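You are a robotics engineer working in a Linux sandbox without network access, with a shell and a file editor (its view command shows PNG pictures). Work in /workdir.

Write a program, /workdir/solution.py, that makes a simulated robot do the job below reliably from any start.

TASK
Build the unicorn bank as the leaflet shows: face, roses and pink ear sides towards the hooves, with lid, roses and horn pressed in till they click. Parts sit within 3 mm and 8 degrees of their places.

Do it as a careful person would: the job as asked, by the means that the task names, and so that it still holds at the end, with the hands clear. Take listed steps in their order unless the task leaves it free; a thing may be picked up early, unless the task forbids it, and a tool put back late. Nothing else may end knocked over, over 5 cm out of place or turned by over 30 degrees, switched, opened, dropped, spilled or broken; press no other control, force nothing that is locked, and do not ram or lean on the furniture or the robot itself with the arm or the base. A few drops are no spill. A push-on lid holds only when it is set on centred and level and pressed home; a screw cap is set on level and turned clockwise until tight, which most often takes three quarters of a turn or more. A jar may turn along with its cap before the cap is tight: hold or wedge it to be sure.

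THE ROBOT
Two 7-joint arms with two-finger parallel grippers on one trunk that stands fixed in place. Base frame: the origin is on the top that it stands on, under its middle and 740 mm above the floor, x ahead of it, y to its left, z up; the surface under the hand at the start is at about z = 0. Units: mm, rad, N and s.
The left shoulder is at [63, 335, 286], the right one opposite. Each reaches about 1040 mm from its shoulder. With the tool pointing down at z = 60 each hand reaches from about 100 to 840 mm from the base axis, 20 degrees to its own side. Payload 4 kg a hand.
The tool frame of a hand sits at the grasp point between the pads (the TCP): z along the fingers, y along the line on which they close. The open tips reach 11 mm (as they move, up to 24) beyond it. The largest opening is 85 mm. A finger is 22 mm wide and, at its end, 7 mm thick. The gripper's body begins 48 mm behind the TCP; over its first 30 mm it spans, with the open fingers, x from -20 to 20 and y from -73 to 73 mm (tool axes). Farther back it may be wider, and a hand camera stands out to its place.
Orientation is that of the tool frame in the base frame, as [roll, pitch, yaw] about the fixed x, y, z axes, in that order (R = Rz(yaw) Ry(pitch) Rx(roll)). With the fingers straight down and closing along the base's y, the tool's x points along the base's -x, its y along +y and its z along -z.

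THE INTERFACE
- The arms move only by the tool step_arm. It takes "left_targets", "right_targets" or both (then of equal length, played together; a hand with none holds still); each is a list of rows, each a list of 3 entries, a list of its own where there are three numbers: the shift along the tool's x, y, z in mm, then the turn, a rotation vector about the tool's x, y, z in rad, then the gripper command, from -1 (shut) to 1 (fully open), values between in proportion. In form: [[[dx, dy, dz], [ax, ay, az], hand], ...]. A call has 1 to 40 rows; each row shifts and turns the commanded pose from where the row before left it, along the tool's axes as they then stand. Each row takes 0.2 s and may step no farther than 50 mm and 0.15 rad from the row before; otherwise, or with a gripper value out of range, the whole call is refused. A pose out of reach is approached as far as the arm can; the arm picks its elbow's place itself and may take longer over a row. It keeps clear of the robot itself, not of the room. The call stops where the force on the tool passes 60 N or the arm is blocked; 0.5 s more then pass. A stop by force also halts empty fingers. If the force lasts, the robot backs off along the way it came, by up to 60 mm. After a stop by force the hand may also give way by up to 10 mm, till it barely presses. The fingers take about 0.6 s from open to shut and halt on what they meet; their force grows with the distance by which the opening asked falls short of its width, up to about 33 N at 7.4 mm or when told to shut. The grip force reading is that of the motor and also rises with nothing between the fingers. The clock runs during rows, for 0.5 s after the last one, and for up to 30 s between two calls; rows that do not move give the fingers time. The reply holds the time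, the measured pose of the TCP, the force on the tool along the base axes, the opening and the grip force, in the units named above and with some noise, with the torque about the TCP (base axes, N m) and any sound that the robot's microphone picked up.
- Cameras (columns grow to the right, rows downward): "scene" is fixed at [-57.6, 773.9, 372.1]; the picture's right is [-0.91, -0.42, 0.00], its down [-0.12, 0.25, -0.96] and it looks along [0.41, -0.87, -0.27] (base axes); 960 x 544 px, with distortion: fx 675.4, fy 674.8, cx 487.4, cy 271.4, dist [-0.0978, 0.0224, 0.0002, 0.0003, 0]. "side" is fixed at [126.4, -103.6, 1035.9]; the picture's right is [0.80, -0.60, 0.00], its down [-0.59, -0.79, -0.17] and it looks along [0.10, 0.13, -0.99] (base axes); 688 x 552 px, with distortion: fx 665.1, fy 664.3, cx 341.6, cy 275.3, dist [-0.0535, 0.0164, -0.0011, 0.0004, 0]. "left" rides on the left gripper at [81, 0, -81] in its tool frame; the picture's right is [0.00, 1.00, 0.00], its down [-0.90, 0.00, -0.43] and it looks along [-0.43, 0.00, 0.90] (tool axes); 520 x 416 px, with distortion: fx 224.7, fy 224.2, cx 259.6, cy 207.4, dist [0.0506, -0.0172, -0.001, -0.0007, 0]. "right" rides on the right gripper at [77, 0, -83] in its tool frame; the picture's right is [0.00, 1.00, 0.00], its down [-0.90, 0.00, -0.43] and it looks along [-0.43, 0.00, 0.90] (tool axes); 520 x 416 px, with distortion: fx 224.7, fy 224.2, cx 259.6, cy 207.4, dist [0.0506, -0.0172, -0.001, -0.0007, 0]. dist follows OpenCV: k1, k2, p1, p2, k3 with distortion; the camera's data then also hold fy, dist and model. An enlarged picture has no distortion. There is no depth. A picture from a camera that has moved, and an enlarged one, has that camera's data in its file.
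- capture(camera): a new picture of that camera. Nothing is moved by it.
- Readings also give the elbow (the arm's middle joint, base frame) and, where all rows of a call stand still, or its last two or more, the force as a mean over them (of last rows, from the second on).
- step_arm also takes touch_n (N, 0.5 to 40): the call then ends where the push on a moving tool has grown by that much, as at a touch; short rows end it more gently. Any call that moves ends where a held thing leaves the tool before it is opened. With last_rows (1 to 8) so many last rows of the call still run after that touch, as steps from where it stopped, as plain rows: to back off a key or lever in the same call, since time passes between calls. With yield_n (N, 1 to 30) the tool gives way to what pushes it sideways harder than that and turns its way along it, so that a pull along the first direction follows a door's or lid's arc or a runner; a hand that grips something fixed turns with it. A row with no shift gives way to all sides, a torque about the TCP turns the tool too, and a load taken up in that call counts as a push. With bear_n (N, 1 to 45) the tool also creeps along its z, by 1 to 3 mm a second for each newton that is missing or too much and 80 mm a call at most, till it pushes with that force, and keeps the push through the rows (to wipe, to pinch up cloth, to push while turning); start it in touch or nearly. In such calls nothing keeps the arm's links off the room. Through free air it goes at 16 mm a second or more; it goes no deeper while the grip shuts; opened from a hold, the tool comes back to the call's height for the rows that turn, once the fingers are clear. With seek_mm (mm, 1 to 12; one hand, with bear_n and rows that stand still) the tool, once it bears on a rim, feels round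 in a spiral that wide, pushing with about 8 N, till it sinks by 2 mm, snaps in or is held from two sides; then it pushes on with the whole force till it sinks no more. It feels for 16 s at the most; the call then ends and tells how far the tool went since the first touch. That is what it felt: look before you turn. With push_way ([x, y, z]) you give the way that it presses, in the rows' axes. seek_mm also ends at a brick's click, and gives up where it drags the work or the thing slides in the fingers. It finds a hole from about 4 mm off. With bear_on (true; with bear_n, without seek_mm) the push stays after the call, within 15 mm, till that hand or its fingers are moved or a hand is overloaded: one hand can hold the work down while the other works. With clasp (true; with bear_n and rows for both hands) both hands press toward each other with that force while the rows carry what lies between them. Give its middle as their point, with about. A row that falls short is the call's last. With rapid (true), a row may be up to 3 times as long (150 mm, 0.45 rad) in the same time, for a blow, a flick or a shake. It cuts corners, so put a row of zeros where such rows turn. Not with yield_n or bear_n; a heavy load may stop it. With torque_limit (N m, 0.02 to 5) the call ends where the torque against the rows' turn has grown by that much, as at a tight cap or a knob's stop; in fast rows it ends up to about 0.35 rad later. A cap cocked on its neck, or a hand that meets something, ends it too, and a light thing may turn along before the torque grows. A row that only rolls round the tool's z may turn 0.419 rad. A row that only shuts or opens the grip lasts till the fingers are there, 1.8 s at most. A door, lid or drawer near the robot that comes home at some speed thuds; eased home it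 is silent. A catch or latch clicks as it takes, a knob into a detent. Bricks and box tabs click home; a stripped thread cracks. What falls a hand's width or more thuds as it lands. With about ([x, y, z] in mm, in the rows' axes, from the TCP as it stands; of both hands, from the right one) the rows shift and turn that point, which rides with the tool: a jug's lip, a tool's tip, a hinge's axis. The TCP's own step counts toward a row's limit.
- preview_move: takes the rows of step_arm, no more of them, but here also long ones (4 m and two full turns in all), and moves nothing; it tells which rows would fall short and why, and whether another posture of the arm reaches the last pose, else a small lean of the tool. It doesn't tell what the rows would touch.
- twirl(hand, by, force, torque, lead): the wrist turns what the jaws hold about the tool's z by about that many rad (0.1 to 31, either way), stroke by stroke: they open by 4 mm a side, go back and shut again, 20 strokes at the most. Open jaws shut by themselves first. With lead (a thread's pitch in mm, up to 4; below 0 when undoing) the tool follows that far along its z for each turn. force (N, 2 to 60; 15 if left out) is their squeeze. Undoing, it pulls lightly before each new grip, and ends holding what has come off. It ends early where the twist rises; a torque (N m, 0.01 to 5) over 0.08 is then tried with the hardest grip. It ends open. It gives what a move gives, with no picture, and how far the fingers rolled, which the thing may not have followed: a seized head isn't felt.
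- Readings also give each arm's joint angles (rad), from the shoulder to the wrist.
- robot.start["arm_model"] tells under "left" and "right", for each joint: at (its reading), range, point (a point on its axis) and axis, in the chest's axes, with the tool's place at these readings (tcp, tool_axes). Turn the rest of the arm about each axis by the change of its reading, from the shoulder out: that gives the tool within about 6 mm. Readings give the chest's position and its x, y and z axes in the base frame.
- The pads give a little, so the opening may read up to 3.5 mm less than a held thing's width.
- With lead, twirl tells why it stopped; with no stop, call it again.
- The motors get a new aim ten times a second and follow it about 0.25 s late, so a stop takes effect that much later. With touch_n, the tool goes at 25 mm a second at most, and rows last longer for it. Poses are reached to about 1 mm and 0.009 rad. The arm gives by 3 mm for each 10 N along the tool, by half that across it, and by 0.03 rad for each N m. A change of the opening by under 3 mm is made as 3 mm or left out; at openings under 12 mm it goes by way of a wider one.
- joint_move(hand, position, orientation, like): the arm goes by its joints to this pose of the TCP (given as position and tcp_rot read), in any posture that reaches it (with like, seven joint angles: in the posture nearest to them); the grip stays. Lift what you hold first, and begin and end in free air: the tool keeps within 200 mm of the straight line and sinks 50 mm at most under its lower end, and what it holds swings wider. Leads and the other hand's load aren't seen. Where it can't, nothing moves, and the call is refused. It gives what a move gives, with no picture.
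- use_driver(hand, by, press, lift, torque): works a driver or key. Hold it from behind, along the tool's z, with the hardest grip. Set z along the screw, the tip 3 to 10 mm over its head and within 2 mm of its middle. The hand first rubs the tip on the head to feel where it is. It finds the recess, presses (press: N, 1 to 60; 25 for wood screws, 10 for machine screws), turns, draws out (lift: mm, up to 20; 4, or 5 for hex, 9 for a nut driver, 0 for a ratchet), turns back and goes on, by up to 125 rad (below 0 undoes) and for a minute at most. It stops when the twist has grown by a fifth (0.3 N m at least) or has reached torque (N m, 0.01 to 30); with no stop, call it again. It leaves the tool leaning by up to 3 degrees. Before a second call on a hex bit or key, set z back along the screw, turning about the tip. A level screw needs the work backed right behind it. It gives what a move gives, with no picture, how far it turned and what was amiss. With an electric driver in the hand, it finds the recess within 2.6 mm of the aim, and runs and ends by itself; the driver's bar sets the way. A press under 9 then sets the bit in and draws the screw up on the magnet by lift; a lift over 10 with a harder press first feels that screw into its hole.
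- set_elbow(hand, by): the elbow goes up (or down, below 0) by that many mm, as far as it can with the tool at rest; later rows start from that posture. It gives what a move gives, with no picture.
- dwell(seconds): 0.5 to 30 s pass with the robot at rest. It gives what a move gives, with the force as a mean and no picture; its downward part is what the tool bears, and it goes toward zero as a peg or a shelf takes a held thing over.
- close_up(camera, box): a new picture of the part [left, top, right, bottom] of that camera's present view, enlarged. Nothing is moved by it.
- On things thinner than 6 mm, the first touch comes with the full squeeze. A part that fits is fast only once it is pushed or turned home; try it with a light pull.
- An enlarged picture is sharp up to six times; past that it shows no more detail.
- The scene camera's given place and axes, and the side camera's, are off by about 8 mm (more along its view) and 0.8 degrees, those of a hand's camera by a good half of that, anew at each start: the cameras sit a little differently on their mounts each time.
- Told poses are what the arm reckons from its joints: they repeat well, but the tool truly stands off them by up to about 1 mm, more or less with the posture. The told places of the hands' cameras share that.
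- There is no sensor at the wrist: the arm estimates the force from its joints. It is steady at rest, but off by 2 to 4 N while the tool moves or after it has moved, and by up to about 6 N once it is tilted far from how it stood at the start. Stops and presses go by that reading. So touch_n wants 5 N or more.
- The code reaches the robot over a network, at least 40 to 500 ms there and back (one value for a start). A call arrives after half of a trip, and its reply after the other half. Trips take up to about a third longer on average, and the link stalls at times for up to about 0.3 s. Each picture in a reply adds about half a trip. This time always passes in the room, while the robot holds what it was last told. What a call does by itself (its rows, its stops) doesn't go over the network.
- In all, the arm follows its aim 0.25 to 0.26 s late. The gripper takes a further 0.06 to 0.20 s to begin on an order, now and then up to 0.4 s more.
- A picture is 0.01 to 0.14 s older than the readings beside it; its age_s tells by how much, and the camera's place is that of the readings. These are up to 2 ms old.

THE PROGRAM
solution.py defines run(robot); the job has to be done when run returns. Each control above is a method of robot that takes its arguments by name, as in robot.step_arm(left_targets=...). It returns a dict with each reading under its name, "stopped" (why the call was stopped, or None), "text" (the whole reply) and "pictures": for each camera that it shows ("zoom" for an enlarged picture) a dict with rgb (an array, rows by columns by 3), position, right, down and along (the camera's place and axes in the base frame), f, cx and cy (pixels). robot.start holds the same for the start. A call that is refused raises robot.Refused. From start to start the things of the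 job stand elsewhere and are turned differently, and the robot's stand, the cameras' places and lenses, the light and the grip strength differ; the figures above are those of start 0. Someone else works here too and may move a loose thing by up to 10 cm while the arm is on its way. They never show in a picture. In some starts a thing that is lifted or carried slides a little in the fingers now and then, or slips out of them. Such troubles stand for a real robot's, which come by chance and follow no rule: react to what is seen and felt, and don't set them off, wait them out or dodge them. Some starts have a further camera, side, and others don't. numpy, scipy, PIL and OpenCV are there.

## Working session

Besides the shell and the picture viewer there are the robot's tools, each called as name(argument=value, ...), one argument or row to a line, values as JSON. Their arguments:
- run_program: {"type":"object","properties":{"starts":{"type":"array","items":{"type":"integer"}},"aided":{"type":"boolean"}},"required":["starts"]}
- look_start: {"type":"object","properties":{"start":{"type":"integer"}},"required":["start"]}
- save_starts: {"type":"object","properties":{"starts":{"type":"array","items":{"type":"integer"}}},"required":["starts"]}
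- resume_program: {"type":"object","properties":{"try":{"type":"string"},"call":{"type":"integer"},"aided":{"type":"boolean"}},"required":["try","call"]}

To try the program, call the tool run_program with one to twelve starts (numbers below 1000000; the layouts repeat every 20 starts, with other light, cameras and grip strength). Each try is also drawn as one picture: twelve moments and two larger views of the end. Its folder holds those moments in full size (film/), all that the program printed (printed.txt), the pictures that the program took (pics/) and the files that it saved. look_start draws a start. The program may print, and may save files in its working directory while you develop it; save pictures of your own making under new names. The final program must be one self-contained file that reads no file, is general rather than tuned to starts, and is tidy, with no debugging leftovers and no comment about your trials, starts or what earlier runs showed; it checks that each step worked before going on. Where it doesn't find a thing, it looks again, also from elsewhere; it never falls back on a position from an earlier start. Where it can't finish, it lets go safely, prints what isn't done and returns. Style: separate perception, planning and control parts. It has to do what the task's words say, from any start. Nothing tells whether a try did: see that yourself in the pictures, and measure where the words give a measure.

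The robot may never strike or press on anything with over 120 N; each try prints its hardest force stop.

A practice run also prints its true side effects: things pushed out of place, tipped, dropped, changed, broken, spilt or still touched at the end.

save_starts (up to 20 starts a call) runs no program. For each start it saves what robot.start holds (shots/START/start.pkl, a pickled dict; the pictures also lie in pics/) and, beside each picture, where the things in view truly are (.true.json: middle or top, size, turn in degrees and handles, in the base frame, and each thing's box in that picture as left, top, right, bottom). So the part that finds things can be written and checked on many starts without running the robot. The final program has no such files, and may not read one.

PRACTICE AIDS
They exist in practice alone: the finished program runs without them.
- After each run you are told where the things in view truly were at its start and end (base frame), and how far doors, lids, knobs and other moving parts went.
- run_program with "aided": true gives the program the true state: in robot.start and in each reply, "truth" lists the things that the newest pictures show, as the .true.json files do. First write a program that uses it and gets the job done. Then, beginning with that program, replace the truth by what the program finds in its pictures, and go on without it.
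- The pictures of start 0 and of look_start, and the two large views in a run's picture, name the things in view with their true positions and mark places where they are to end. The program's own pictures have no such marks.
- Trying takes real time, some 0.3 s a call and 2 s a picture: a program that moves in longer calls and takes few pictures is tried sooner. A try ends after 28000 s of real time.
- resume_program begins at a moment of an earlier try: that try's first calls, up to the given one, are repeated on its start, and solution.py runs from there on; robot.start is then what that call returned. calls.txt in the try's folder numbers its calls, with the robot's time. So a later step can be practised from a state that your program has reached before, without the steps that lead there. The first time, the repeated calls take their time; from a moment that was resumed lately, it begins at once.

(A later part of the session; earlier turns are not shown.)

```bash
cd /workdir; cat src/c_finders.py
```

```text
# ======================================================================================
# Perception: the parts' outlines, and finding each part
# ======================================================================================

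Blob = namedtuple("Blob", "pixel place area mask")


def blobs(view, mask, height, least, most):
    """The patches of a mask whose area, seen at that height, lies in a range (mm2)."""
    count, labels, stats, centres = cv2.connectedComponentsWithStats(mask.astype(np.uint8))
    found = []
    for index in range(1, count):
        place = view.at_height(centres[index], height)
        ray = view.rays(centres[index])
        area = stats[index, cv2.CC_STAT_AREA] / view.scale(place) ** 2 / norm(ray)
        if least <= area <= most:
            found.append(Blob(centres[index], place, area, labels == index))
    return found


def disc_kernel(diameter):
    size = max(3, int(diameter) | 1)
    return cv2.getStructuringElement(cv2.MORPH_ELLIPSE, (size, size))


def unblocked(view, mask, height):
    """The part of a mask through which the view reaches down to that height."""
    mask = mask.astype(np.uint8)
    mask[rows, columns] = view.sees(view.at_height(np.c_[columns, rows], height))
    return mask


def colour_mask(view, colour, gap, height):
    """The pixels of a colour that may belong to a thing at that height; gaps (mm) are closed."""
    scale = view.scale(view.at_height(view.size / 2, height))
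    return cv2.morphologyEx(unblocked(view, tint(view.rgb, colour) > 1, height), cv2.MORPH_CLOSE,
                            disc_kernel(min(gap * scale, 41)))


# ---- cup -----------------------------------------------------------------------------

HOOF_SOLIDS = [solid_of([(0, HOOF_RADIUS), (HOOF_HEIGHT, HOOF_RADIUS)]) + hoof for hoof in HOOVES]
FOOT_SOLID = solid_of([(0, CUP_FOOT), (FOOT_HEIGHT, CUP_FOOT)], 96)


def foot_outline(view, pose):
    foot = silhouette(view, pose, FOOT_SOLID, "light", 3)
    foot = only(foot, ~np.any([covered(view, pose, foot.points, hoof, 2) for hoof in HOOF_SOLIDS],
                              axis=0))
    return [foot] + [silhouette(view, pose, hoof, "pink", 2) for hoof in HOOF_SOLIDS]


def cup_outline(view, pose):
    rim = solid_of([(CUP_HEIGHT - 2, CUP_OUTER), (CUP_HEIGHT, CUP_OUTER)], 96)
    return foot_outline(view, pose) + [silhouette(view, pose, rim, "any", 3)]


def sleeved_outline(view, pose):
    """The cup with the sleeve on it: what shows of its foot, and the sleeve's rim."""
    wall = SLEEVE_SOLID + SLEEVE_SEAT * Z
    rim = circle(SLEEVE_OUTER, SLEEVE_SEAT * Z, 120)
    return [only(part, ~covered(view, pose, part.points, wall, 2))
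            for part in foot_outline(view, pose)] + [contour(view, pose, rim, "any", 3)]


def hoof_pairs(view):
    """Cup poses that would explain two pink patches as its hooves."""
    patches = blobs(view, colour_mask(view, "pink", 3, 0), HOOF_HEIGHT / 2, 200, 900)
    for a, b in itertools.permutations(patches, 2):
        if abs(norm(b.place - a.place) - norm(HOOVES[1] - HOOVES[0])) < 7:
            along = b.place - a.place
            pose = level_frame((a.place + b.place) * [0.5, 0.5, 0], np.arctan2(along[1], along[0]))
            yield pose @ frame(place=-HOOVES.mean(0))


def find_cup(view, model):
    loose = STANDING if view.camera.calibrated else STANDING + [0, 0, 5, 0.01, 0.01, 0]
    return best_fit(fit_outline(model, guess, [view], (6, 4, 2, 1, 1), loose)
                    for guess in hoof_pairs(view))


# ---- sleeve --------------------------------------------------------------------------

SLEEVE_SOLID = solid_of([(-SLEEVE_HEIGHT, SLEEVE_OUTER), (0, SLEEVE_OUTER)], 120)
CLEAR_LEAD = 0.6


def rim_outline(view, pose):
    return [contour(view, pose, circle(SLEEVE_OUTER, count=120), "light", 3),
            contour(view, pose, circle(SLEEVE_INNER, count=120), "light", 3, inward=True)]


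def sleeve_outline(view, pose):
    wall = silhouette(view, pose, SLEEVE_SOLID, "any", 4)
    return rim_outline(view, pose) + [only(wall, wall.points[:, 2] < -1)]


def find_sleeve(view, cup):
    """Look for the sleeve's bright rim as a ring in the plane where it stands."""
    height, step = SLEEVE_HEIGHT + 6, 1.5
    corners = view.at_height(grid((0, view.size[0]), (0, view.size[1])), height)[:, :2]
    low = np.maximum(corners.min(0), view.eye[:2] - 450)
    high = np.minimum(corners.max(0), view.eye[:2] + 450)
    xs, ys = np.meshgrid(*(np.arange(a, b, step) for a, b in zip(low, high)))
    plane = np.dstack([xs, ys, np.full_like(xs, height)])
    pixels = view.project(plane)
    white = view.sample(pixels, view.rgb.min(2))
    ridge = cv2.morphologyEx(white, cv2.MORPH_TOPHAT, disc_kernel(7 / step)) / (white + 20)
    ridge = np.minimum(ridge, 0.12) * view.holds(pixels)
    span = np.arange(-38, 39) * step
    radius = np.hypot(*np.meshgrid(span, span)) - (SLEEVE_OUTER + SLEEVE_INNER) / 2
    ring = np.exp(-(radius / 2.5) ** 2) - 0.3 * np.exp(-(radius / 8) ** 2)
    votes = cv2.filter2D(ridge.astype(np.float32), -1, ring, borderType=cv2.BORDER_CONSTANT)
    if cup is not None:
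        votes[norm(plane[..., :2] - cup[:2, 3]) < 60] = 0
    fits = []
    for _ in range(3):
        place = plane.reshape(-1, 3)[votes.argmax()]
        votes[norm(plane - place) < 15] = 0
        freedom = np.array([10, 10, 3, 0.05, 0.05, 1e-3])
        fits.append(fit_outline(rim_outline, frame(place=place), [view],
                                (6, 5, 4, 3, 2, 1, 1), freedom))
    return best_fit(fits)


def find_face(views, pose, within=np.pi):
    """Turn the sleeve's pose, by so much at most, till -y runs between the pink cheeks.

    Returns it with the lead that it has over other turns, or with None if no cheek shows.
    """
    angles = np.arange(360) * DEG
    around = np.c_[np.sin(angles), -np.cos(angles), np.zeros(360)]
    wall = around * SLEEVE_OUTER - Z * (CHEEK_DEPTH + np.linspace(-2.5, 2.5, 5))[:, None, None]
    wall, outward = apply(pose, wall), around @ pose[:3, :3].T
    pink, weight = np.zeros(360), np.zeros(360)
    for view in views:
        facing = np.sum(unit(view.eye - wall[2]) * outward, 1)
        facing = facing * (facing > 0.1) * view.sees(wall[2])
        pink += facing * (tint(view.sample(view.project(wall)), "pink") > 0.8).mean(0)
        weight += facing
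    evidence = np.where(weight > 0, 2 * pink / np.maximum(weight, 1e-9) - 1, 0)
    cheek = np.exp(-(wrap(angles[:, None] - angles) / (7 * DEG)) ** 2)
    cheek = cheek @ evidence / cheek[0].sum()
    offset = int(round(CHEEK_ANGLE / DEG))
    pair = np.array([np.roll(cheek, offset), np.roll(cheek, -offset)])
    scores = (pair + 2 * np.maximum(pair, 0)).sum(0) - 9 * (np.abs(wrap(angles)) > within)
    best = scores.argmax()
    lead = scores[best] - scores[np.abs(wrap(angles - angles[best])) > 6 * DEG].max()
    return pose @ level_frame((0, 0, 0), angles[best]), lead if pair[:, best].max() > 0.2 else None


# ---- lid -----------------------------------------------------------------------------

MANE_BOX = MANE_FOOT + MANE_SIZE * [(-0.5, -0.5, 0), (0.5, 0.5, 1)] + [[-1], [1]]


def part_box(name):
    """A box round a part that stands in the lid, in the lid's frame."""
    half, height = ((13, 3), 42) if name in EAR_SLOTS else \
        ((11, 11), 18 if name in ROSE_HOLES else 60)
    return SEATS[name] + [(-half[0], -half[1], -1), (*half, height)]


def lid_model(filled=()):
    """The outline of the lid when the named parts already stand in it."""
    loops = [circle(HOLE_RADIUS, SEATS[name], 24) for name in (*ROSE_HOLES, *HORN_HOLE)]
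    loops += [rectangle(SEATS[name], *SLOT_SIZE) for name in EAR_SLOTS]
    loops.append(rectangle(COIN_SLOT, *COIN_SLOT_SIZE))
    boxes = [MANE_BOX] + [part_box(name) for name in filled]

    def outline(view, pose):
        parts = [contour(view, pose, loop, "dark") for loop in loops]
        parts.append(contour(view, pose, circle(LID_RADIUS, count=96), "light", 3))
        return [only(part, ~hidden(view.eye, apply(pose, part.points), pose, boxes))
                for part in parts]
    return outline


def find_lid(view, plane):
    """Look for the pattern of the lid's holes, on about the x-y plane of the given pose."""
    white = view.rgb.min(2)
    scale = view.scale(view.on_plane(view.size / 2, plane[:3, 3], plane[:3, 2]))
    face = cv2.morphologyEx(view.grey, cv2.MORPH_CLOSE, disc_kernel(9 * scale))
    plain = cv2.morphologyEx(white, cv2.MORPH_CLOSE, disc_kernel(9 * scale)) > 0.75 * face
    count, _, stats, centres = cv2.connectedComponentsWithStats(
        ((view.grey < 0.68 * face) & plain).astype(np.uint8))
    areas = stats[1:, cv2.CC_STAT_AREA] / scale ** 2
    pixels = centres[1:][(areas > 7) & (areas < 90)][:150]
    if len(pixels) < 5:
        return best_fit([])
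    spots = apply(inverse(plane), view.on_plane(pixels, plane[:3, 3], plane[:3, 2])) @ [1, 1j, 0]
    seats = np.array(list(SEATS.values()))
    pattern, guesses = seats @ [1, 1j, 0], []
    for i, j in itertools.combinations(range(len(pattern)), 2):
        ratio = (spots[None] - spots[:, None]) / (pattern[j] - pattern[i])
        a, b = np.nonzero(np.abs(np.abs(ratio) - 1) < 0.14)
        expected = spots[a, None] + ratio[a, b, None] * (pattern - pattern[i])
        gaps = np.abs(expected[..., None] - spots)
        costs = np.minimum(gaps.min(2), 3.5).sum(1)
        guesses += [(costs[k], ratio[a[k], b[k]], expected[k], gaps[k]) for k in costs.argsort()[:2]]
    fits, tried = [], []
    for _, ratio, expected, gaps in sorted(guesses, key=lambda guess: guess[0]):
        matched = gaps.min(1) < 3.5
        if matched.sum() < 5 or any(np.abs(expected - old).max() < 8 for old in tried):
            continue
        tried.append(expected)
        origin = expected[0] - ratio * pattern[0]
        guess = plane @ level_frame((origin.real, origin.imag, 0), np.angle(ratio))
        seen = pixels[gaps.argmin(1)[matched]]
        change = least_squares(lambda x: np.r_[
            (view.project(apply(nudged(guess, x), seats[matched])) - seen).ravel(), x[3:5] * 4],
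            np.zeros(6), x_scale=FREE).x
        fits.append(fit_outline(lid_model(), nudged(guess, change), [view], (2, 1.5, 1, 0.6)))
        if len(fits) == 4 or fits[-1].support > 0.7:
            break
    return best_fit(fits)


def calibrate(camera, sightings, height):
    """Correct a camera's mount so that (view, lid's pose in it) pairs agree.

    The lid's height may be known.  Returns its pose, or None where the pairs do not agree.
    """
    scatter = np.array([0.3, 0.3, 0.35, 0.002, 0.002, 0.001])

    def misfit(x):
        correction, lid = nudged(np.eye(4), x[:6]), nudged(sightings[0][1], x[6:])
        errors = [difference(lid, view.pose @ correction @ inverse(view.pose) @ seen) / scatter
                  for view, seen in sightings]
        return np.concatenate(errors + [x[:6] / [4, 4, 5, 0.008, 0.008, 0.008],
                                        [(lid[2, 3] - height) / 0.4 if height else 0]])

    solution = least_squares(misfit, np.zeros(12), x_scale=np.r_[FREE, FREE]).x
    if np.abs(misfit(solution)).max() > 4:
        return None
    camera.mount, camera.calibrated = camera.mount @ nudged(np.eye(4), solution[:6]), True
    return nudged(sightings[0][1], solution[6:])


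# ---- roses and horn ------------------------------------------------------------------

def peg_outlines(view, pose, colour, body, rims, cover):
    """The outline of a coloured, turned body on a wooden peg; cover hides a part of it."""
    eye, peg_solid = apply(inverse(pose), view.eye), solid_of(PEG, 24)
    peg = silhouette(view, pose, peg_solid, "wood", 0.7)
    peg = only(peg, peg.points[:, 2] < -0.7)
    outer = silhouette(view, pose, body, colour, 0.7)
    if eye[2] < 0:
        outer = only(outer, ~covered(view, pose, outer.points, peg_solid, 0.7))
    else:
        peg = only(peg, ~covered(view, pose, peg.points, body, 0.7))
    if cover is not None:
        outer = only(outer, ~covered(view, pose, outer.points, cover, 1.0))
        peg = peg if eye[2] < 0 else only(peg, ~covered(view, pose, peg.points, cover, 1.0))
    outlines, rise = [outer, peg], unit(eye)[2]
    for (height, radius), (least, most) in rims:
        if least < rise < most:
            rim = contour(view, pose, circle(radius, Z * height, 48), "any", 1.2)
            outlines.append(only(rim, rim.points[:, :2] @ unit(eye[:2]) > 0.35 * radius))
    return outlines


DISC_SOLID, PETAL_SOLID, HORN_SOLID = (solid_of(profile, 48)
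                                       for profile in (ROSE_DISC, ROSE_PETALS, HORN_BODY))


def peg_model(name):
    if name == "horn":
        return lambda view, pose: peg_outlines(view, pose, "yellow", HORN_SOLID,
                                               [(HORN_BODY[0], (-0.95, -0.1))], None)
    rims = [(ROSE_DISC[0], (-0.95, -0.1)), (ROSE_DISC[1], (-0.3, 0.45))]
    return lambda view, pose: peg_outlines(view, pose, name, DISC_SOLID, rims, PETAL_SOLID)


def overlap(view, pose, solids, mask):
    """How well a mask agrees with the picture of some convex solids (1 at best)."""
    drawn = np.zeros(mask.shape, np.uint8)
    for solid in solids:
        hull = cv2.convexHull(view.project(apply(pose, solid)).astype(np.float32))
        cv2.fillConvexPoly(drawn, np.rint(hull).astype(np.int32), 1)
    return (mask & (drawn > 0)).sum() / max((mask | (drawn > 0)).sum(), 1)


def long_axis(view, blob):
    """The blob's length, and its direction from its broad end to its narrow one."""
    points = view.at_height(np.argwhere(blob.mask)[:, ::-1], blob.place[2])
    points -= points.mean(0)
    way = np.linalg.eigh(points.T @ points)[1][:, -1]
    along = points @ way
    return np.ptp(along), way * np.sign(np.mean(along ** 3))


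def peg_colour(name):
    return ("yellow", 6) if name in ("yellow", "horn") else (name, 1.5)


def peg_blobs(view, name, floor):
    """The patches that have the colour and size of that rose or of the horn, on some floor."""
    mask = colour_mask(view, *peg_colour(name), floor + 4)
    found = blobs(view, mask, floor + 14, *((350, 1600) if name == "horn" else (150, 620)))
    return [blob for blob in found if (long_axis(view, blob)[0] > 38) == (name == "horn")]


def fit_peg_part(view, name, blob):
    """The pose of the rose or horn that best explains a patch of its colour."""
    if name == "horn":
        way = long_axis(view, blob)[1]
        axes = [turn(Z * yaw) @ way + Z * rise for yaw in (-0.1, 0, 0.1) for rise in (-0.2, 0.15)]
        solids, middle = [HORN_SOLID], 21.0
    else:
        axes = [heading(yaw * DEG) + Z * rise for rise, step in ((0.05, 15), (1, 30))
                for yaw in range(0, 360, step)] + [Z, -Z]
        solids, middle = [DISC_SOLID, PETAL_SOLID], 7.5
    model, freedom = peg_model(name), np.array([4, 4, 4, 0.1, 0.1, 0.1])
    fits = [Fit(axis_frame(blob.place - middle * unit(axis), axis), 0) for axis in axes]
    for reaches, kept in (((2.5, 1.8, 1.2), 6), ((2, 1.2, 0.8, 0.6), 1)):
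        fits = [fit_outline(model, fit.pose, [view], reaches, freedom) for fit in fits]
        fits.sort(key=lambda fit: -fit.support * overlap(view, fit.pose, solids, blob.mask) ** 2)
        fits = fits[:kept]
    return fits[0]


def colour_share(view, name, pose):
    """How much of a rose or the horn at that pose shows in its colour."""
    points = apply(pose, solid_of([(3, 6), (8, 6), (13, 4)] if name != "horn" else
                                  [(16, 6), (26, 4), (36, 2), (46, 1)], 12))
    colours = view.sample(view.project(points)[None])[0][view.sees(points)]
    return np.sum(tint(colours, peg_colour(name)[0]) > 0.8) / max(len(colours), 12)


# ---- ears ----------------------------------------------------------------------------

EAR_SOLID = np.vstack([mirrored(EAR_OUTLINE, side * EAR_THICKNESS / 2) for side in (-1, 1)])
TAB_SOLID = grid(np.array([-0.5, 0.5]) * EAR_TAB[0], np.array([-0.5, 0.5]) * EAR_THICKNESS,
                 (-EAR_TAB[1], 0))


def ear_model(lowest):
    """The outline of an ear that is hidden below that height of its own."""
    def outline(view, pose):
        parts = [silhouette(view, pose, EAR_SOLID, "any"), silhouette(view, pose, TAB_SOLID, "any")]
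        parts = [only(part, ~covered(view, pose, part.points, other, 0.7))
                 for part, other in zip(parts, (TAB_SOLID, EAR_SOLID))]
        if unit(apply(inverse(pose), view.eye))[1] < -0.15:
            parts.append(contour(view, pose, mirrored(EAR_PINK, -EAR_THICKNESS / 2), "pink"))
        return [only(part, part.points[:, 2] > lowest) for part in parts]
    return outline


def find_standing_ear(view, guess, freedom=FREE):
    """Look for an ear near a guess at which its pink side shows."""
    middle = apply(guess, (0, -EAR_THICKNESS / 2, 16.5))
    mask = colour_mask(view, "pink", 1, middle[2])
    rays = [view.rays(blob.pixel) for blob in blobs(view, mask, middle[2], 60, 600)]
    normal = guess[:3, 1]
    shifts = [view.eye + ray * ((middle - view.eye) @ normal) / (ray @ normal) - middle
              for ray in rays]
    return best_fit(fit_outline(ear_model(1), shifted(guess, shift), [view], (2.5, 1.5, 1, 0.6),
                                freedom, guess[:3, :3])
                    for shift in shifts + [np.zeros(3)] if norm(shift) < 12)


def ear_blobs(view):
    """The patches of white, with or without pink in them, that may be an ear; likeliest first."""
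    scale = view.scale(view.at_height(view.size / 2, 0))
    pink = colour_mask(view, "pink", 1, 12)
    white = np.where(tint(view.rgb, "wood") > 1.2, 0.8, 1).astype(np.float32) * view.rgb.min(2)
    ground = cv2.morphologyEx(white, cv2.MORPH_OPEN, np.ones((int(36 * scale) | 1,) * 2))
    ground = np.maximum(ground, cv2.medianBlur(white.clip(0, 255).astype(np.uint8),
                                               min(int(70 * scale) | 1, 255)))
    found = []
    for contrast in (1.5, 1.3, 1.15):
        mask = unblocked(view, (white > contrast * ground) | (pink > 0), 12)
        mask = cv2.morphologyEx(mask, cv2.MORPH_CLOSE, disc_kernel(2.5 * scale))
        for blob in blobs(view, mask, 12, 110, 1300):
            place = blob.place
            if (28 < long_axis(view, blob)[0] < 62 and 60 < place[0] < 620
                    and all(norm(place - other.place) > 4 for other in found)):
                found.append(blob)
    return found


def shows_right_side(view, pose):
    """Whether an ear at that pose is pink just where its pink side faces the camera."""
    points = apply(pose, grid((-2, 2), (-EAR_THICKNESS / 2,), (12, 16, 20)))
    pink = np.mean(tint(view.sample(view.project(points)[None]), "pink") > 0.8) > 0.5
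    return pink == (apply(inverse(pose), view.eye)[1] < 0)


def find_fallen_ear(view):
    """Look for an ear that lies on a face, stands on an edge or leans on something."""
    fits = []
    for blob in ear_blobs(view)[:3]:
        way = long_axis(view, blob)[1]
        for half, roll in grid((0, np.pi), np.arange(0, 360, 45) * DEG):
            lying = level_frame(blob.place, np.arctan2(way[1], way[0]) + half) \
                @ frame(turn(Y * np.pi / 2)) @ level_frame(-14 * Z, roll)
            fits.append(Fit(lying, 0.0))
    for reaches, kept in (((4, 3, 2), 6), ((2.5, 1.8, 1.2, 0.8, 0.6), 1)):
        fits = [fit_outline(ear_model(-np.inf), fit.pose, [view], reaches,
                            np.array([5, 5, 5, 0.15, 0.15, 0.15])) for fit in fits]
        fits = [Fit(pose, support * (1 if shows_right_side(view, pose) else 0.4))
                for pose, support in fits]
        fits = sorted(fits, key=lambda fit: -fit.support)[:kept]
    return best_fit(fits)


# ---- parts in the fingers, and in their places -----------------------------------------

def model_of(name, whole):
    """A part's outline; an ear's tab is left out unless it is to be whole."""
    if name in EAR_SLOTS:
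        return ear_model(-np.inf if whole else 1)
    return sleeve_outline if name == "sleeve" else lid_model() if name == "lid" else peg_model(name)


def fit_held(view, name, guess, opening):
    """Fit a part that may have slid in the fingers, and that they may press out of shape.

    A small part does not show how far off it is, since its width gives way.
    """
    model, closing = model_of(name, True), view.tool[:3, 1]
    squeeze = {"lid": opening / MANE_SIZE[0], "rose": 0.96, "horn": 0.98,
               "ear": 0.9}.get(kind_of(name))
    outward = np.cross(guess[:3, 2], closing) if is_turned(name) else guess[:3, 3] - view.eye
    across = unit(np.cross(closing, outward))
    axes = np.column_stack([across, closing, np.cross(across, closing)])
    freedom = FREE * [1, 1, 1 if name in ("sleeve", "lid") else 0.004, 1, 1, 1]
    pads = view.tool @ frame(place=15 * Z)
    fit = Fit(guess, 0.0)
    for slide, tilt in grid((0, -3, 3, -6, 6), (0, -0.2, 0.2)):
        if fit.support < 0.75:
            start = shifted(pads @ frame(turn(Y * tilt)) @ inverse(pads) @ guess, slide * across)
            fit = best_fit([fit, fit_outline(model, start, [view], (3, 2, 1.5, 1, 0.6, 0.6),
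                                             freedom, axes, squeeze)])
    pose = spun_like(fit.pose, guess) if is_turned(name) or name == "sleeve" else fit.pose
    if name == "sleeve":
        faced, lead = find_face([view], pose, 25 * DEG)
        if lead and lead > CLEAR_LEAD:
            pose = faced
    return Fit(pose, fit.support)


def seen_in_seat(view, name, seat):
    """The pose at which a part shows in its seat, or None if it doesn't sit there."""
    if is_turned(name):
        return seat if colour_share(view, name, seat) > 0.7 else None
    if name == "sleeve":
        fit = fit_outline(rim_outline, seat, [view], (3, 2, 1, 0.6), LEVEL)
    elif name == "lid":
        fit = find_lid(view, seat)
    else:
        fit = find_standing_ear(view, seat, IN_SLOT)
    error = difference(seat, fit.pose)
    sits = fit.support > 0.4 and norm(error[:3]) < 2.8 and norm(error[3:]) < 7 * DEG
    return fit.pose if sits else None


# ---- boards and leaflet --------------------------------------------------------------

MAP_STEP = 3.0
MAP = np.dstack([*np.meshgrid(np.arange(-150, 850, MAP_STEP), np.arange(-600, 750, MAP_STEP),
                              indexing="ij"), np.zeros((334, 450))])


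def map_of(view, height):
    """A view's colours on a map of the table at that height, and where it has any."""
    points = MAP + Z * height
    return view.sample(view.project(points)), view.sees(points)


def best_box(evidence, size, yaws):
    """The level pose of the box that holds the most evidence on the map, and its mean."""
    best = (-np.inf, None)
    for yaw in yaws:
        warp = cv2.getRotationMatrix2D(np.array(evidence.shape[::-1]) / 2, -yaw / DEG, 1)
        turned = cv2.warpAffine(evidence.astype(np.float32), warp, evidence.shape[::-1])
        means = cv2.blur(turned, tuple(int(side / MAP_STEP) | 1 for side in size[::-1]),
                         borderType=cv2.BORDER_CONSTANT)
        _, mean, _, spot = cv2.minMaxLoc(means)
        column, row = cv2.invertAffineTransform(warp) @ [*spot, 1]
        if mean > best[0]:
            best = mean, level_frame(MAP[0, 0] + MAP_STEP * np.array([row, column, 0]), yaw)
    return best[::-1]


def board_outline(view, pose):
    solid = np.vstack([rectangle(Z * height, BOARD_SIZE, BOARD_SIZE) for height in (0, BOARD_TOP)])
    return [silhouette(view, pose, solid, "wood", 5)]


def hole_contrast(views, board):
    """How dark the places are where this board would have its rack holes."""
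    contrasts = []
    for view in views:
        near = apply(board, RACK_HOLES[:, None] + grid(range(-8, 9, 2), range(-8, 9, 2), (0,)))
        grey = view.sample(view.project(near), view.grey)
        seen = view.sees(near).all(1) & (np.median(tint(view.sample(view.project(near)), "wood"),
                                                   axis=1) > 1)
        contrasts.append(seen * (1 - grey.min(1) / np.median(grey, axis=1)))
    return np.median(np.max(contrasts, axis=0))


def find_boards(views):
    """The poses of the plain board and of the one with the racks, by name."""
    wood, bare = np.zeros((2, *MAP.shape[:2]), bool)
    for view in views:
        colours, seen = map_of(view, BOARD_TOP)
        wood |= seen & (tint(colours, "wood") > 1.2)
        bare |= seen & (np.ptp(colours, axis=2) < 0.2 * colours.max(2))
    evidence, boards = np.where(wood, 1.0, -0.4 * bare), []
    for _ in range(2):
        guess, mean = best_box(evidence, (BOARD_SIZE, BOARD_SIZE), np.arange(-45, 45, 3) * DEG)
        if mean > 0.25:
            boards.append(fit_outline(board_outline, guess, views, (12, 8, 5, 3), STANDING).pose)
            evidence[np.abs(apply(inverse(guess), MAP)).max(2) < BOARD_SIZE / 2 + 10] = -1
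    turned = [(board @ level_frame((0, 0, 0), quarter * np.pi / 2), index)
              for index, board in enumerate(boards) for quarter in range(4)]
    contrasts = [hole_contrast(views, board) for board, _ in turned]
    if max(contrasts, default=0) < 0.2:
        return {}
    rack, index = turned[np.argmax(contrasts)]
    return {"rack": rack, **{"board": board for board in boards[:index] + boards[index + 1:]}}


def find_leaflet(views):
    """The pose of the leaflet's lower edge: a long step from the table to white, or None."""
    edge = np.zeros(MAP.shape[:2], bool)
    for view in views:
        colours, seen = map_of(view, 0)
        near, far = np.roll(colours, 2, 0), np.roll(colours, -1, 0)
        edge |= (np.roll(seen, 2, 0) & np.roll(seen, -1, 0) & (far.min(2) > 1.15 * near.max(2))
                 & (near.min(2) > 30) & (MAP[..., 0] < 660))
    pose, mean = best_box(edge, (6, LEAFLET_WIDTH), np.arange(-30, 30.5) * DEG)
    return pose @ level_frame((0, 0, 0), -np.pi / 2) if mean > 0.4 else None
```

```bash
cd /workdir; cat src/h_job.py
```

```text
# ======================================================================================
# The job: keeping track of the things
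# ======================================================================================

SMALL_PARTS = ["pink", "blue", "yellow", *EAR_SLOTS, "horn"]
PARTS = ["sleeve", "lid", *SMALL_PARTS]

# Where the hands survey the table from: (side, x, y, yaw in degrees).  Three stations
# cover it; the others look behind things.
STATIONS = [("right", 310, -250, 0), ("left", 310, 80, 0), ("left", 310, 300, 0),
            ("right", 360, -60, 60), ("right", 380, -380, -40), ("left", 360, 200, -70),
            ("left", 240, -20, 180), ("right", 240, -250, 180), ("left", 330, 480, 30)]
STATION_HEIGHT, PARKING = 380, {"left": (250, 560, 400), "right": (300, -440, 400)}


class Scout:
    """Takes the hand cameras to the things, and keeps the room up to date."""

    def __init__(self, rig, room):
        self.rig, self.room = rig, room
        self.parked = set()
        self.fallen = set()             # the ears that have left their stands

    def park(self, hand):
        if hand not in self.parked:
            hand.travel(self.room, upright_tools(PARKING[hand.side], range(0, 360, 30)))
            self.parked.add(hand)

    def engage(self, hand):
        """Make room for this hand."""
        self.park(hand.other)
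        self.parked.discard(hand)

    def loose(self):
        held = [hand.held for hand in self.rig.hands]
        return [name for name in PARTS if name not in self.room.built + held]

    def past_things(self, view, name):
        """The view with all but the boards and the named part taken to block it."""
        unseen = [name, "board", "rack", *(hand.held for hand in self.rig.hands)]
        return view.past(map(boxes_of, self.room.things(unseen)), 2 if view.camera.calibrated else 8)

    # ---- the whole table ----

    def survey(self, wanted):
        """Look over the table until the cup, the boards and the wanted parts are found."""
        views = []
        for count, (side, x, y, yaw) in enumerate(STATIONS, 1):
            hand = self.rig.hands[side == "right"]
            turned = np.arange(-30, 31, 10)
            try:
                self.engage(hand)
                hand.travel(self.room, upright_tools((x, y, STATION_HEIGHT), yaw + turned),
                            np.abs(turned) / 30)
            except OutOfReach:
                continue
            width, height = hand.camera.size
            views += [hand.picture([int(left * width), 0, int((left + 0.6) * width),
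                                    int(0.6 * height)]) for left in (0, 0.4)]
            missing = {"cup", "rack", "leaflet", *wanted} - self.read(views) if count >= 3 else ["table"]
            if not missing:
                return
        self.fallen -= missing
        raise Trouble(f"not found on the table: {', '.join(sorted(missing))}")

    def read(self, views):
        """Take into the room what some views of the table show, and return the names."""
        room, loose = self.room, self.loose()
        found = {**find_boards(views), "leaflet": find_leaflet(views)}
        found = {name: pose for name, pose in found.items() if pose is not None}
        model = sleeved_outline if "sleeve" in room.built else foot_outline
        cup = best_fit(find_cup(view, model) for view in views)
        if cup.support > 0.4:
            room.move_bank("cup", raised(cup.pose, -cup.pose[2, 3]))
            found["cup"] = room.poses["cup"]
        fits = {}
        if "sleeve" in loose:
            fits["sleeve"] = best_fit(find_sleeve(view, found.get("cup")) for view in views)
        if "lid" in loose:
            fits["lid"] = best_fit(find_lid(view, frame(place=20 * Z)) for view in views)
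        for name in self.fallen & set(loose):
            fits[name] = best_fit(find_lying_ear(self.past_things(view, name)) for view in views)
        found.update({name: fit.pose for name, fit in fits.items() if fit.support > 0.4})
        if "rack" in found:
            found.update({name: found["rack"] @ frame(place=place)
                          for name, place in EAR_STANDS.items()
                          if name in loose and name not in self.fallen})
        for name in set(loose) - set(found):
            room.poses.pop(name, None)
        room.poses.update(found)
        for name in ("horn", *ROSE_HOLES):
            pose = self.spot(views, name) if name in loose else None
            if pose is not None:
                room.poses[name] = found[name] = pose
        return set(found)

    def spot(self, views, name):
        """A rough pose for a rose or the horn where most views have a patch of it, or None."""
        sights = [(view, blob) for view in views
                  for blob in peg_blobs(self.past_things(view, name), name, 0)]
        if not sights:
            return None
        places = np.array([blob.place for _, blob in sights])
        votes = (norm(places[:, None] - places) < 25).sum(1)
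        ranges = [norm(view.eye - blob.place) for view, blob in sights]
        view, blob = sights[np.argmax(votes - np.array(ranges) / 1000)]
        axis = long_axis(view, blob)[1] if name == "horn" else Z
        return axis_frame(blob.place - EXTENTS[kind_of(name)][0] * axis, axis)

    # ---- one thing at a time ----

    def look(self, hand, name, span, rate, margin=0):
        """A picture of a thing from the side that rate(tools, directions) finds cheapest."""
        point = middle_of(name, self.room.poses[name])
        others = self.room.built if name in self.room.built else [name]
        tools, lines, costs = viewpoints(hand.camera, point, span, self.room.solids(others))
        hand.travel(self.room, tools, costs + rate(tools, lines))
        return hand.look_at(point, EXTENTS[kind_of(name)][1] + margin)

    def accept(self, name, fit, least):
        if fit.support < least:
            raise Lost(f"the {title(name)} is not where it was seen")
        if name in self.room.built:
            self.room.move_bank(name, fit.pose)
        else:
            self.room.poses[name] = fit.pose

    def calibrate(self, hand):
        """Find how a hand's camera sits on its mount, by looking at the lid from all round."""
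        if hand.camera.calibrated:
            return
        sightings = []

        def rate(tools, lines):
            used = [view.tool for view, _ in sightings]
            return (8 * np.maximum(0, angle_between(lines, Z) - 35 * DEG)
                    + 3 * crowding(tools[:, :3, 2], [tool[:3, 2] for tool in used], 45 * DEG)
                    + 2 * crowding(tools[:, :3, 1], [tool[:3, 1] for tool in used], 60 * DEG))

        for span in (210, 165, 210, 165, 190):
            view = self.look(hand, "lid", span, rate, 8)
            fit = find_lid(view, self.room.poses["lid"])
            self.accept("lid", fit, 0.5)
            sightings.append((view, fit.pose))
        lid = calibrate(hand.camera, sightings, LID_SEAT if "lid" in self.room.built else None)
        if lid is None:
            raise Trouble("the pictures of the lid do not agree")
        self.accept("lid", Fit(lid, 1), 0)

    def locate(self, hand, name):
        """Measure a loose part's pose from close by."""
        if name not in self.room.poses:
            raise Lost(f"the {title(name)} has not been seen")
        if name == "sleeve":
            self.locate_sleeve(hand)
        elif name == "lid":
            view = self.look(hand, name, 180, lambda _, lines: 3 * angle_between(lines, Z), 10)
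            self.accept(name, find_lid(view, self.room.poses[name]), 0.5)
        else:
            self.look_again(hand, name, self.glance(hand, name))

    def locate_sleeve(self, hand):
        """Go round the sleeve until it is clear where its face is."""
        views, lead = [], None

        def rate(_, lines):
            pose, level = self.room.poses["sleeve"], lines * [1, 1, 0]
            earlier = [(view.eye - pose[:3, 3]) * [1, 1, 0] for view in views]
            side = 3 * angle_between(level, -pose[:3, 1]) + 3 * crowding(level, earlier, 30 * DEG) \
                if lead is not None else 3 * crowding(level, earlier, 110 * DEG)
            return side + 6 * np.abs(angle_between(lines, Z) - 42 * DEG)

        for _ in range(6):
            views.append(self.look(hand, "sleeve", 240, rate, 15))
            guess = self.room.poses["sleeve"]
            fit = best_fit(fit_outline(rim_outline, shifted(guess, shift), views[-1:],
                                       (5, 3, 2, 1, 0.6)) for shift in [np.zeros(3), *circle(5, count=5)])
            self.accept("sleeve", fit, 0.45)
            fit = fit_outline(sleeve_outline, fit.pose, views)
            if len(views) > 1 and distance(fit.pose, guess) > 3:
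                raise Trouble("the sleeve has moved")
            self.room.poses["sleeve"], lead = find_face(views, fit.pose)
            if lead and lead > CLEAR_LEAD:
                return
        raise Trouble("the sleeve's face does not show")

    def glance(self, hand, name):
        """Find a small part in one picture from close by, and return that view."""
        guess = self.room.poses[name]
        if name in EAR_SLOTS and is_upright(guess):
            front = guess[:3, :3] @ unit([0, -1, 1])
            view = self.look(hand, name, 190, lambda _, lines: 5 * angle_between(lines, front), 8)
            self.fallen.add(name)
            self.accept(name, find_standing_ear(view, guess), 0.5)
            self.fallen.remove(name)
            return view
        view = self.look(hand, name, 190, lambda _, lines: 3 * angle_between(lines, Z), 20)
        if name in EAR_SLOTS:
            self.accept(name, find_lying_ear(self.past_things(view, name)), 0.5)
        else:
            floor = LID_SEAT * (guess[2, 3] > LID_SEAT - 20)
            patches = peg_blobs(self.past_things(view, name), name, floor)
            self.accept(name, best_fit(fit_peg_part(view, name, blob) for blob in patches), 0.35)
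        return view

    def look_again(self, hand, name, first):
        """Refine a small part's pose with a second picture, from another side."""
        pose = self.room.poses[name]
        before = first.eye - pose[:3, 3]

        def rate(_, lines):
            oblique = np.abs(lines @ pose[:3, 2]) if is_turned(name) else \
                lines @ pose[:3, 1] if is_upright(pose) else -lines[:, 2]
            return 2 * oblique + 6 * crowding(lines, [before], 50 * DEG)

        views = [first, self.look(hand, name, 170, rate, 4)]
        model = model_of(name, not is_upright(pose))
        self.accept(name, best_fit(fit_outline(model, shifted(pose, unit(before) * depth), views)
                                   for depth in (0, -2, 2, -4, 4, -7, 7)), 0.4)

    def confirm(self, hand, name):
        """From just above a part, see that it is still there."""
        pose = self.room.poses[name]
        view = hand.look_at(middle_of(name, pose), EXTENTS[kind_of(name)][1])
        fit = fit_outline(model_of(name, not is_upright(pose)), pose, [view], (2, 1.2, 0.8, 0.6),
                          SLIDING)
        if fit.support < 0.3 or distance(fit.pose, pose) > 3:
            raise Trouble(f"the {title(name)} has moved")
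        if name not in EAR_SLOTS:       # an ear may show only its edge from here
            self.room.poses[name] = fit.pose

    def measure_grip(self, hand):
        """See how the held part sits in the fingers."""
        name = hand.held
        if not hand.grips():
            raise Lost(f"the {title(name)} has left the fingers")
        if hand.span == SPANS["ear"]:   # the pads hide it, and they hold it straight
            return
        kind = kind_of(name)
        view = hand.look_at(middle_of(name, hand.pose @ hand.grip), EXTENTS[kind][1] + 4, name)
        fit = fit_held(view, name, view.tool @ hand.grip, hand.opening)
        if fit.support < 0.47:
            raise BadGrip(f"the {title(name)} does not show in the fingers")
        hand.grip = inverse(view.tool) @ fit.pose

    # ---- the bank ----

    def track_bank(self, view, hooves_show=True):
        """Fit the bank as it stands so far."""
        room = self.room
        if "lid" in room.built:
            name, model, freedom = "lid", lid_model(room.filled()), LEVEL
        else:
            name, freedom = "cup", STANDING if hooves_show else UNTURNED
            model = sleeved_outline if "sleeve" in room.built else cup_outline
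        guess = room.poses[name]
        fit = fit_outline(model, guess, [view], (3, 2, 1, 0.6, 0.6), freedom)
        if fit.support < 0.7:
            fit = best_fit([fit] + [
                fit_outline(model, shifted(guess, shift), [view], (4, 3, 2, 1, 0.6, 0.6), freedom)
                for shift in circle(5, count=6)])
        self.accept(name, fit, 0.45)

    def peek(self, hand):
        """Track the bank from a hand that hovers above it, looking past what it holds."""
        room, hover = self.room, hand.aim
        name = "lid" if "lid" in room.built else "cup"
        marks = np.vstack([circle(49, count=16), circle(25, count=8)] if name == "lid" else
                          [circle(47, CUP_HEIGHT * Z, 16), *[HOOVES * 1.1 + 9 * Z] * 4])
        tools, costs = peeks(hand.camera, hover, apply(room.poses[name], marks), hand.blockers())
        costs += hand.router(room).aside_costs(hand.posture, tools)
        if np.isfinite(costs.min()) and not hand.move(tools[costs.argmin()]):
            raise Trouble(f"the {hand.side} hand was stopped above the bank")
        view = hand.look_at(middle_of(name, room.poses[name]), EXTENTS[name][1])
        hand.move(hover)
        self.track_bank(view, hooves_show=False)

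    def view_bank(self, hand, side=0):
        """Track the bank from above the hooves, to one side if asked, and return the view."""
        name = "lid" if "lid" in self.room.built else "cup"
        front = self.room.poses["cup"][:3, :3] @ unit([0.5 * side, -0.65, 1])
        return self.look(hand, name, 200 if name == "lid" else 260,
                         lambda _, lines: 6 * angle_between(lines, front), 8)


def title(name):
    return f"{name} rose" if name in ROSE_HOLES else name


# ======================================================================================
# The job: building
# ======================================================================================

ATTEMPTS, START_LINE = 10, 345.0
CLICKING = ["lid", *ROSE_HOLES, "horn"]
GAP, PECKS = 2.5, 16                    # a seat is tried from so high, and so many times at most
PRESSES = (18, 8)                       # the steps (N) by which a push grows until a part clicks


class Builder:
    """Fetches each part, sets it in, checks it and presses it home."""

    def __init__(self, robot):
        self.rig, self.room = Rig(robot), Room()
        self.scout = Scout(self.rig, self.room)
        self.clicked = set()
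        self.done = set()

    def build(self):
        for hand in self.rig.hands:     # out from under whatever stands ahead
            hand.shift(min(0, START_LINE - hand.pose[0, 3]) * X)
        self.scout.survey(["sleeve", "lid"])
        for name in ("sleeve", "lid"):
            if not self.persist(name):
                return
        for hand in self.rig.hands:
            with contextlib.suppress(Trouble):
                self.prepare(hand)
        self.scout.survey([])
        for _ in range(2):
            for name in SMALL_PARTS:
                if name not in self.done and not self.persist(name):
                    self.empty_hands()
            with contextlib.suppress(Trouble):
                self.check(self.nearer_hand("cup"), self.room.filled())
            if self.done == set(PARTS):
                break

    def prepare(self, hand):
        self.scout.engage(hand)
        self.scout.calibrate(hand)

    def nearer_hand(self, name):
        pose = self.room.poses.get(name, np.eye(4))
        return self.rig.hands[int(pose[1, 3] < -30)]

    def holder(self):
        return next((hand for hand in self.rig.hands if hand.held), None)

    def persist(self, name):
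        """Work on one part until it is done, recovering from what goes wrong."""
        trouble, switched = None, False
        for _ in range(ATTEMPTS):
            try:
                self.recover(name, trouble)
                nearer = self.nearer_hand(name)
                self.advance(self.holder() or (nearer.other if switched else nearer), name)
                self.done.add(name)
                return True
            except Trouble as error:
                print(f"{title(name)}: {error}")
                trouble = error
                switched ^= isinstance(trouble, OutOfReach) and not self.holder()
                self.withdraw()
        return False

    def recover(self, name, trouble):
        """Look afresh for what is lost, or lay down what can't be set in as it is held."""
        if isinstance(trouble, Lost):
            self.scout.survey([name] if name in self.scout.loose() else [])
            if self.holder():
                self.scout.engage(self.holder())
        elif isinstance(trouble, (BadGrip, OutOfReach)) and self.holder():
            self.lay_down(self.holder())

    def advance(self, hand, name):
        """Do what is still to be done for one part."""
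        self.prepare(hand)
        if name not in self.room.built:
            if hand.held is None:
                self.fetch(hand, name)
            self.set_in(hand, name)
        self.check(hand, [name])
        if name in CLICKING and name not in self.clicked:
            self.press(hand, name)

    def withdraw(self):
        """Take the hands up from the work, and note what they have lost."""
        for hand in self.rig.hands:
            if hand.held and not hand.grips():
                self.room.poses.pop(hand.held, None)
                hand.held = None
            with contextlib.suppress(Trouble):
                hand.leave()

    def empty_hands(self):
        if self.holder():
            self.scout.engage(self.holder())
            self.lay_down(self.holder())

    # ---- taking ----

    def fetch(self, hand, name):
        """Take a part so that it can be set in; it may have to be laid afresh first."""
        room = self.room
        for _ in range(4):
            if name in room.poses and name in SMALL_PARTS:
                for other in set(self.scout.loose()) & set(room.poses) - {name}:
                    if distance(room.poses[other], room.poses[name]) < 85 and is_turned(other):
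                        with contextlib.suppress(Trouble):
                            self.scout.glance(hand, other)
            self.scout.locate(hand, name)
            solids = hand.obstacles(room, [name])
            grasps = building_grasps(hand.arm, room, solids, name)
            if grasps is not None:
                return self.pick(hand, name, grasps)
            grasps = shifting_grasps(hand.arm, room, solids, name)
            if grasps is None:
                break
            self.pick(hand, name, grasps)
            self.lay_down(hand)
        raise OutOfReach(f"the {hand.side} hand has no grasp for it")

    def pick(self, hand, name, grasps):
        room, span = self.room, grasps.span
        hand.set_opening(span.wide)
        tool = hand.travel(room, room.poses[name] @ grasps.poses, grasps.costs, HOVER, among=[name])
        grasp = inverse(room.poses[name]) @ tool
        self.scout.confirm(hand, name)
        tool = room.poses[name] @ grasp
        hand.line_up(tool, 10, 0.7)
        if not hand.shift(-10 * Z, 2, touch_n=6) and hand.pose[2, 3] > tool[2, 3] + 1.5:
            raise Trouble("the fingers met something beside it")
        if is_turned(name):
            hand.squeeze(span.tight)
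        else:
            hand.set_opening(span.tight)
        hand.rest(2)
        if not hand.grips() or hand.opening > span.wide - 2:
            width = hand.opening
            hand.set_opening(span.wide)
            raise Trouble(f"the fingers shut to {width:.1f} mm")
        hand.held, hand.grip, hand.span = name, inverse(hand.pose) @ room.poses[name], span
        self.clicked.discard(name)
        hand.leave()

    # ---- putting ----

    def let_go(self, hand):
        self.room.poses[hand.held] = hand.pose @ hand.grip
        hand.set_opening(hand.span.loose)
        hand.held = None
        hand.rest(2)
        hand.leave()

    def lay_down(self, hand):
        """Lay the held part on bare table, the way it is best taken."""
        tools, costs = resting_tools(hand.arm, self.room, hand.obstacles(self.room), hand.held,
                                     hand.grip, hand.span.loose)
        tool = hand.travel(self.room, tools, costs, HOVER, hand.span.loose)
        if hand.move(raised(tool, 20), 10, touch_n=8):
            hand.move(tool, 1.5, touch_n=5)
        if not hand.grips():
            raise Lost("it has left the fingers")
        self.let_go(hand)

    def set_in(self, hand, name):
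        """Lower the held part into the bank, and let it go once it is in."""
        room = self.room
        self.scout.measure_grip(hand)
        for _ in range(3):
            planned, (poses, costs) = hand.grip, seatings(room, name, 10)
            tool = hand.travel(room, poses @ inverse(planned), costs, lift_at_bank(name),
                               hand.span.loose)
            proud = (tool @ planned)[2, 3] - room.seat(name)[2, 3]
            self.scout.peek(hand)
            self.scout.measure_grip(hand)
            slide = difference(planned, hand.grip)
            if norm(slide[:3]) < 1.5 and norm(slide[3:]) < 4 * DEG:
                break
        seat = raised(room.seat(name), proud)
        if is_turned(name):
            seat = spun_like(seat, hand.pose @ hand.grip)
        tool, depth = seat @ inverse(hand.grip), ENTRIES[kind_of(name)][0] - proud
        if name in EAR_SLOTS:
            tool = self.sound(hand, tool, depth)
        clicks = self.rig.clicks
        self.insert(hand, tool, depth)
        self.let_go(hand)
        room.poses[name] = room.seat(name)
        room.built.append(name)
        if self.rig.clicks > clicks:
            self.clicked.add(name)

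    def sound(self, hand, tool, depth):
        """Correct a tool pose for how far the held ear sticks out, by touching the bare lid."""
        hand.line_up(shifted(tool, 5 * self.room.poses["lid"][:3, 1]), depth + 14, 1.0)
        if hand.shift(-20 * Z, 1.2, touch_n=5):
            raise BadGrip("it does not reach the lid")
        rise = hand.pose[2, 3] - tool[2, 3] - depth
        hand.shift(5 * Z, 3)
        return raised(tool, rise)

    def insert(self, hand, tool, depth):
        """Feel for the way down to a tool pose at which the held part is that deep in."""
        name, misses = hand.held, []
        shift = next_peck(tool, name, misses)
        hand.line_up(shifted(tool, shift), depth + GAP)
        above = shifted(hand.aim, -shift)
        while not self.peck(hand, tool, depth):
            misses.append(difference(tool, hand.pose)[:3])
            if len(misses) == PECKS:
                raise BadGrip("it does not go in")
            above[2, 3] = max(above[2, 3], hand.pose[2, 3] + GAP - 0.5)
            hand.shift((above[2, 3] - hand.aim[2, 3]) * Z, 3)
            hand.move(shifted(above, next_peck(tool, name, misses)), 3)

    def peck(self, hand, tool, depth):
        """Lower the held part from just above its seat; tells whether it went in."""
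        height, opening = hand.pose[2, 3] - tool[2, 3], hand.opening
        goal = raised(hand.aim, -height)
        entered = hand.shift((max(0, depth - 4.5) - height) * Z, 0.8, touch_n=5)
        if entered or hand.opening > opening + 0.3:     # a soft part spreads as its fit takes
            hand.move(goal, 3, touch_n=8)
        if not hand.grips():
            raise Lost("it has left the fingers")
        return depth - (hand.pose[2, 3] - tool[2, 3]) > max(2.5, depth / 4)

    def check(self, hand, names):
        """See that some parts sit where they belong; those that don't count as loose again."""
        room, doubtful = self.room, list(names)
        self.scout.engage(hand)
        hand.set_opening(MAX_OPENING)
        for side in (0, -1, 1):
            view = self.scout.view_bank(hand, side)
            if "lid" not in names:
                self.scout.track_bank(view)
            for name in list(doubtful):
                pose = seen_in_seat(view, name, room.seat(name))
                if pose is not None:
                    room.poses[name] = levelled(pose)
                    doubtful.remove(name)
            if not doubtful:
                return
        room.built = [name for name in room.built if name not in doubtful]
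        self.done -= set(doubtful)
        raise Trouble(f"not in its place: {', '.join(map(title, doubtful))}")

    def press(self, hand, name):
        """Press on a part with shut fingertips until it clicks."""
        hand.set_opening(0)
        tool = hand.travel(self.room, pressing_tools(self.room, name), 0, 40)
        clicks = self.rig.clicks
        hand.line_up(tool, 8, 1.0)
        goal = raised(hand.aim, -28)
        for force in PRESSES:
            if self.rig.clicks == clicks:
                hand.move(goal, 1.3, touch_n=force)
        hand.leave()
        if self.rig.clicks == clicks:
            raise Trouble("it did not click")
        self.clicked.add(name)

    def finish(self):
        """Lay down what is still held, take the hands clear and tell what is left to do."""
        self.withdraw()
        with contextlib.suppress(Trouble):
            self.empty_hands()
        for hand in self.rig.hands:
            with contextlib.suppress(Trouble):
                self.scout.park(hand)
        left = [title(name) for name in PARTS if name not in self.done]
        print(f"Not done: {', '.join(left)}." if left else "The unicorn bank is built.")


def run(robot):
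    builder = Builder(robot)
    try:
        builder.build()
    except Trouble as trouble:
        print(trouble)
    builder.finish()
```

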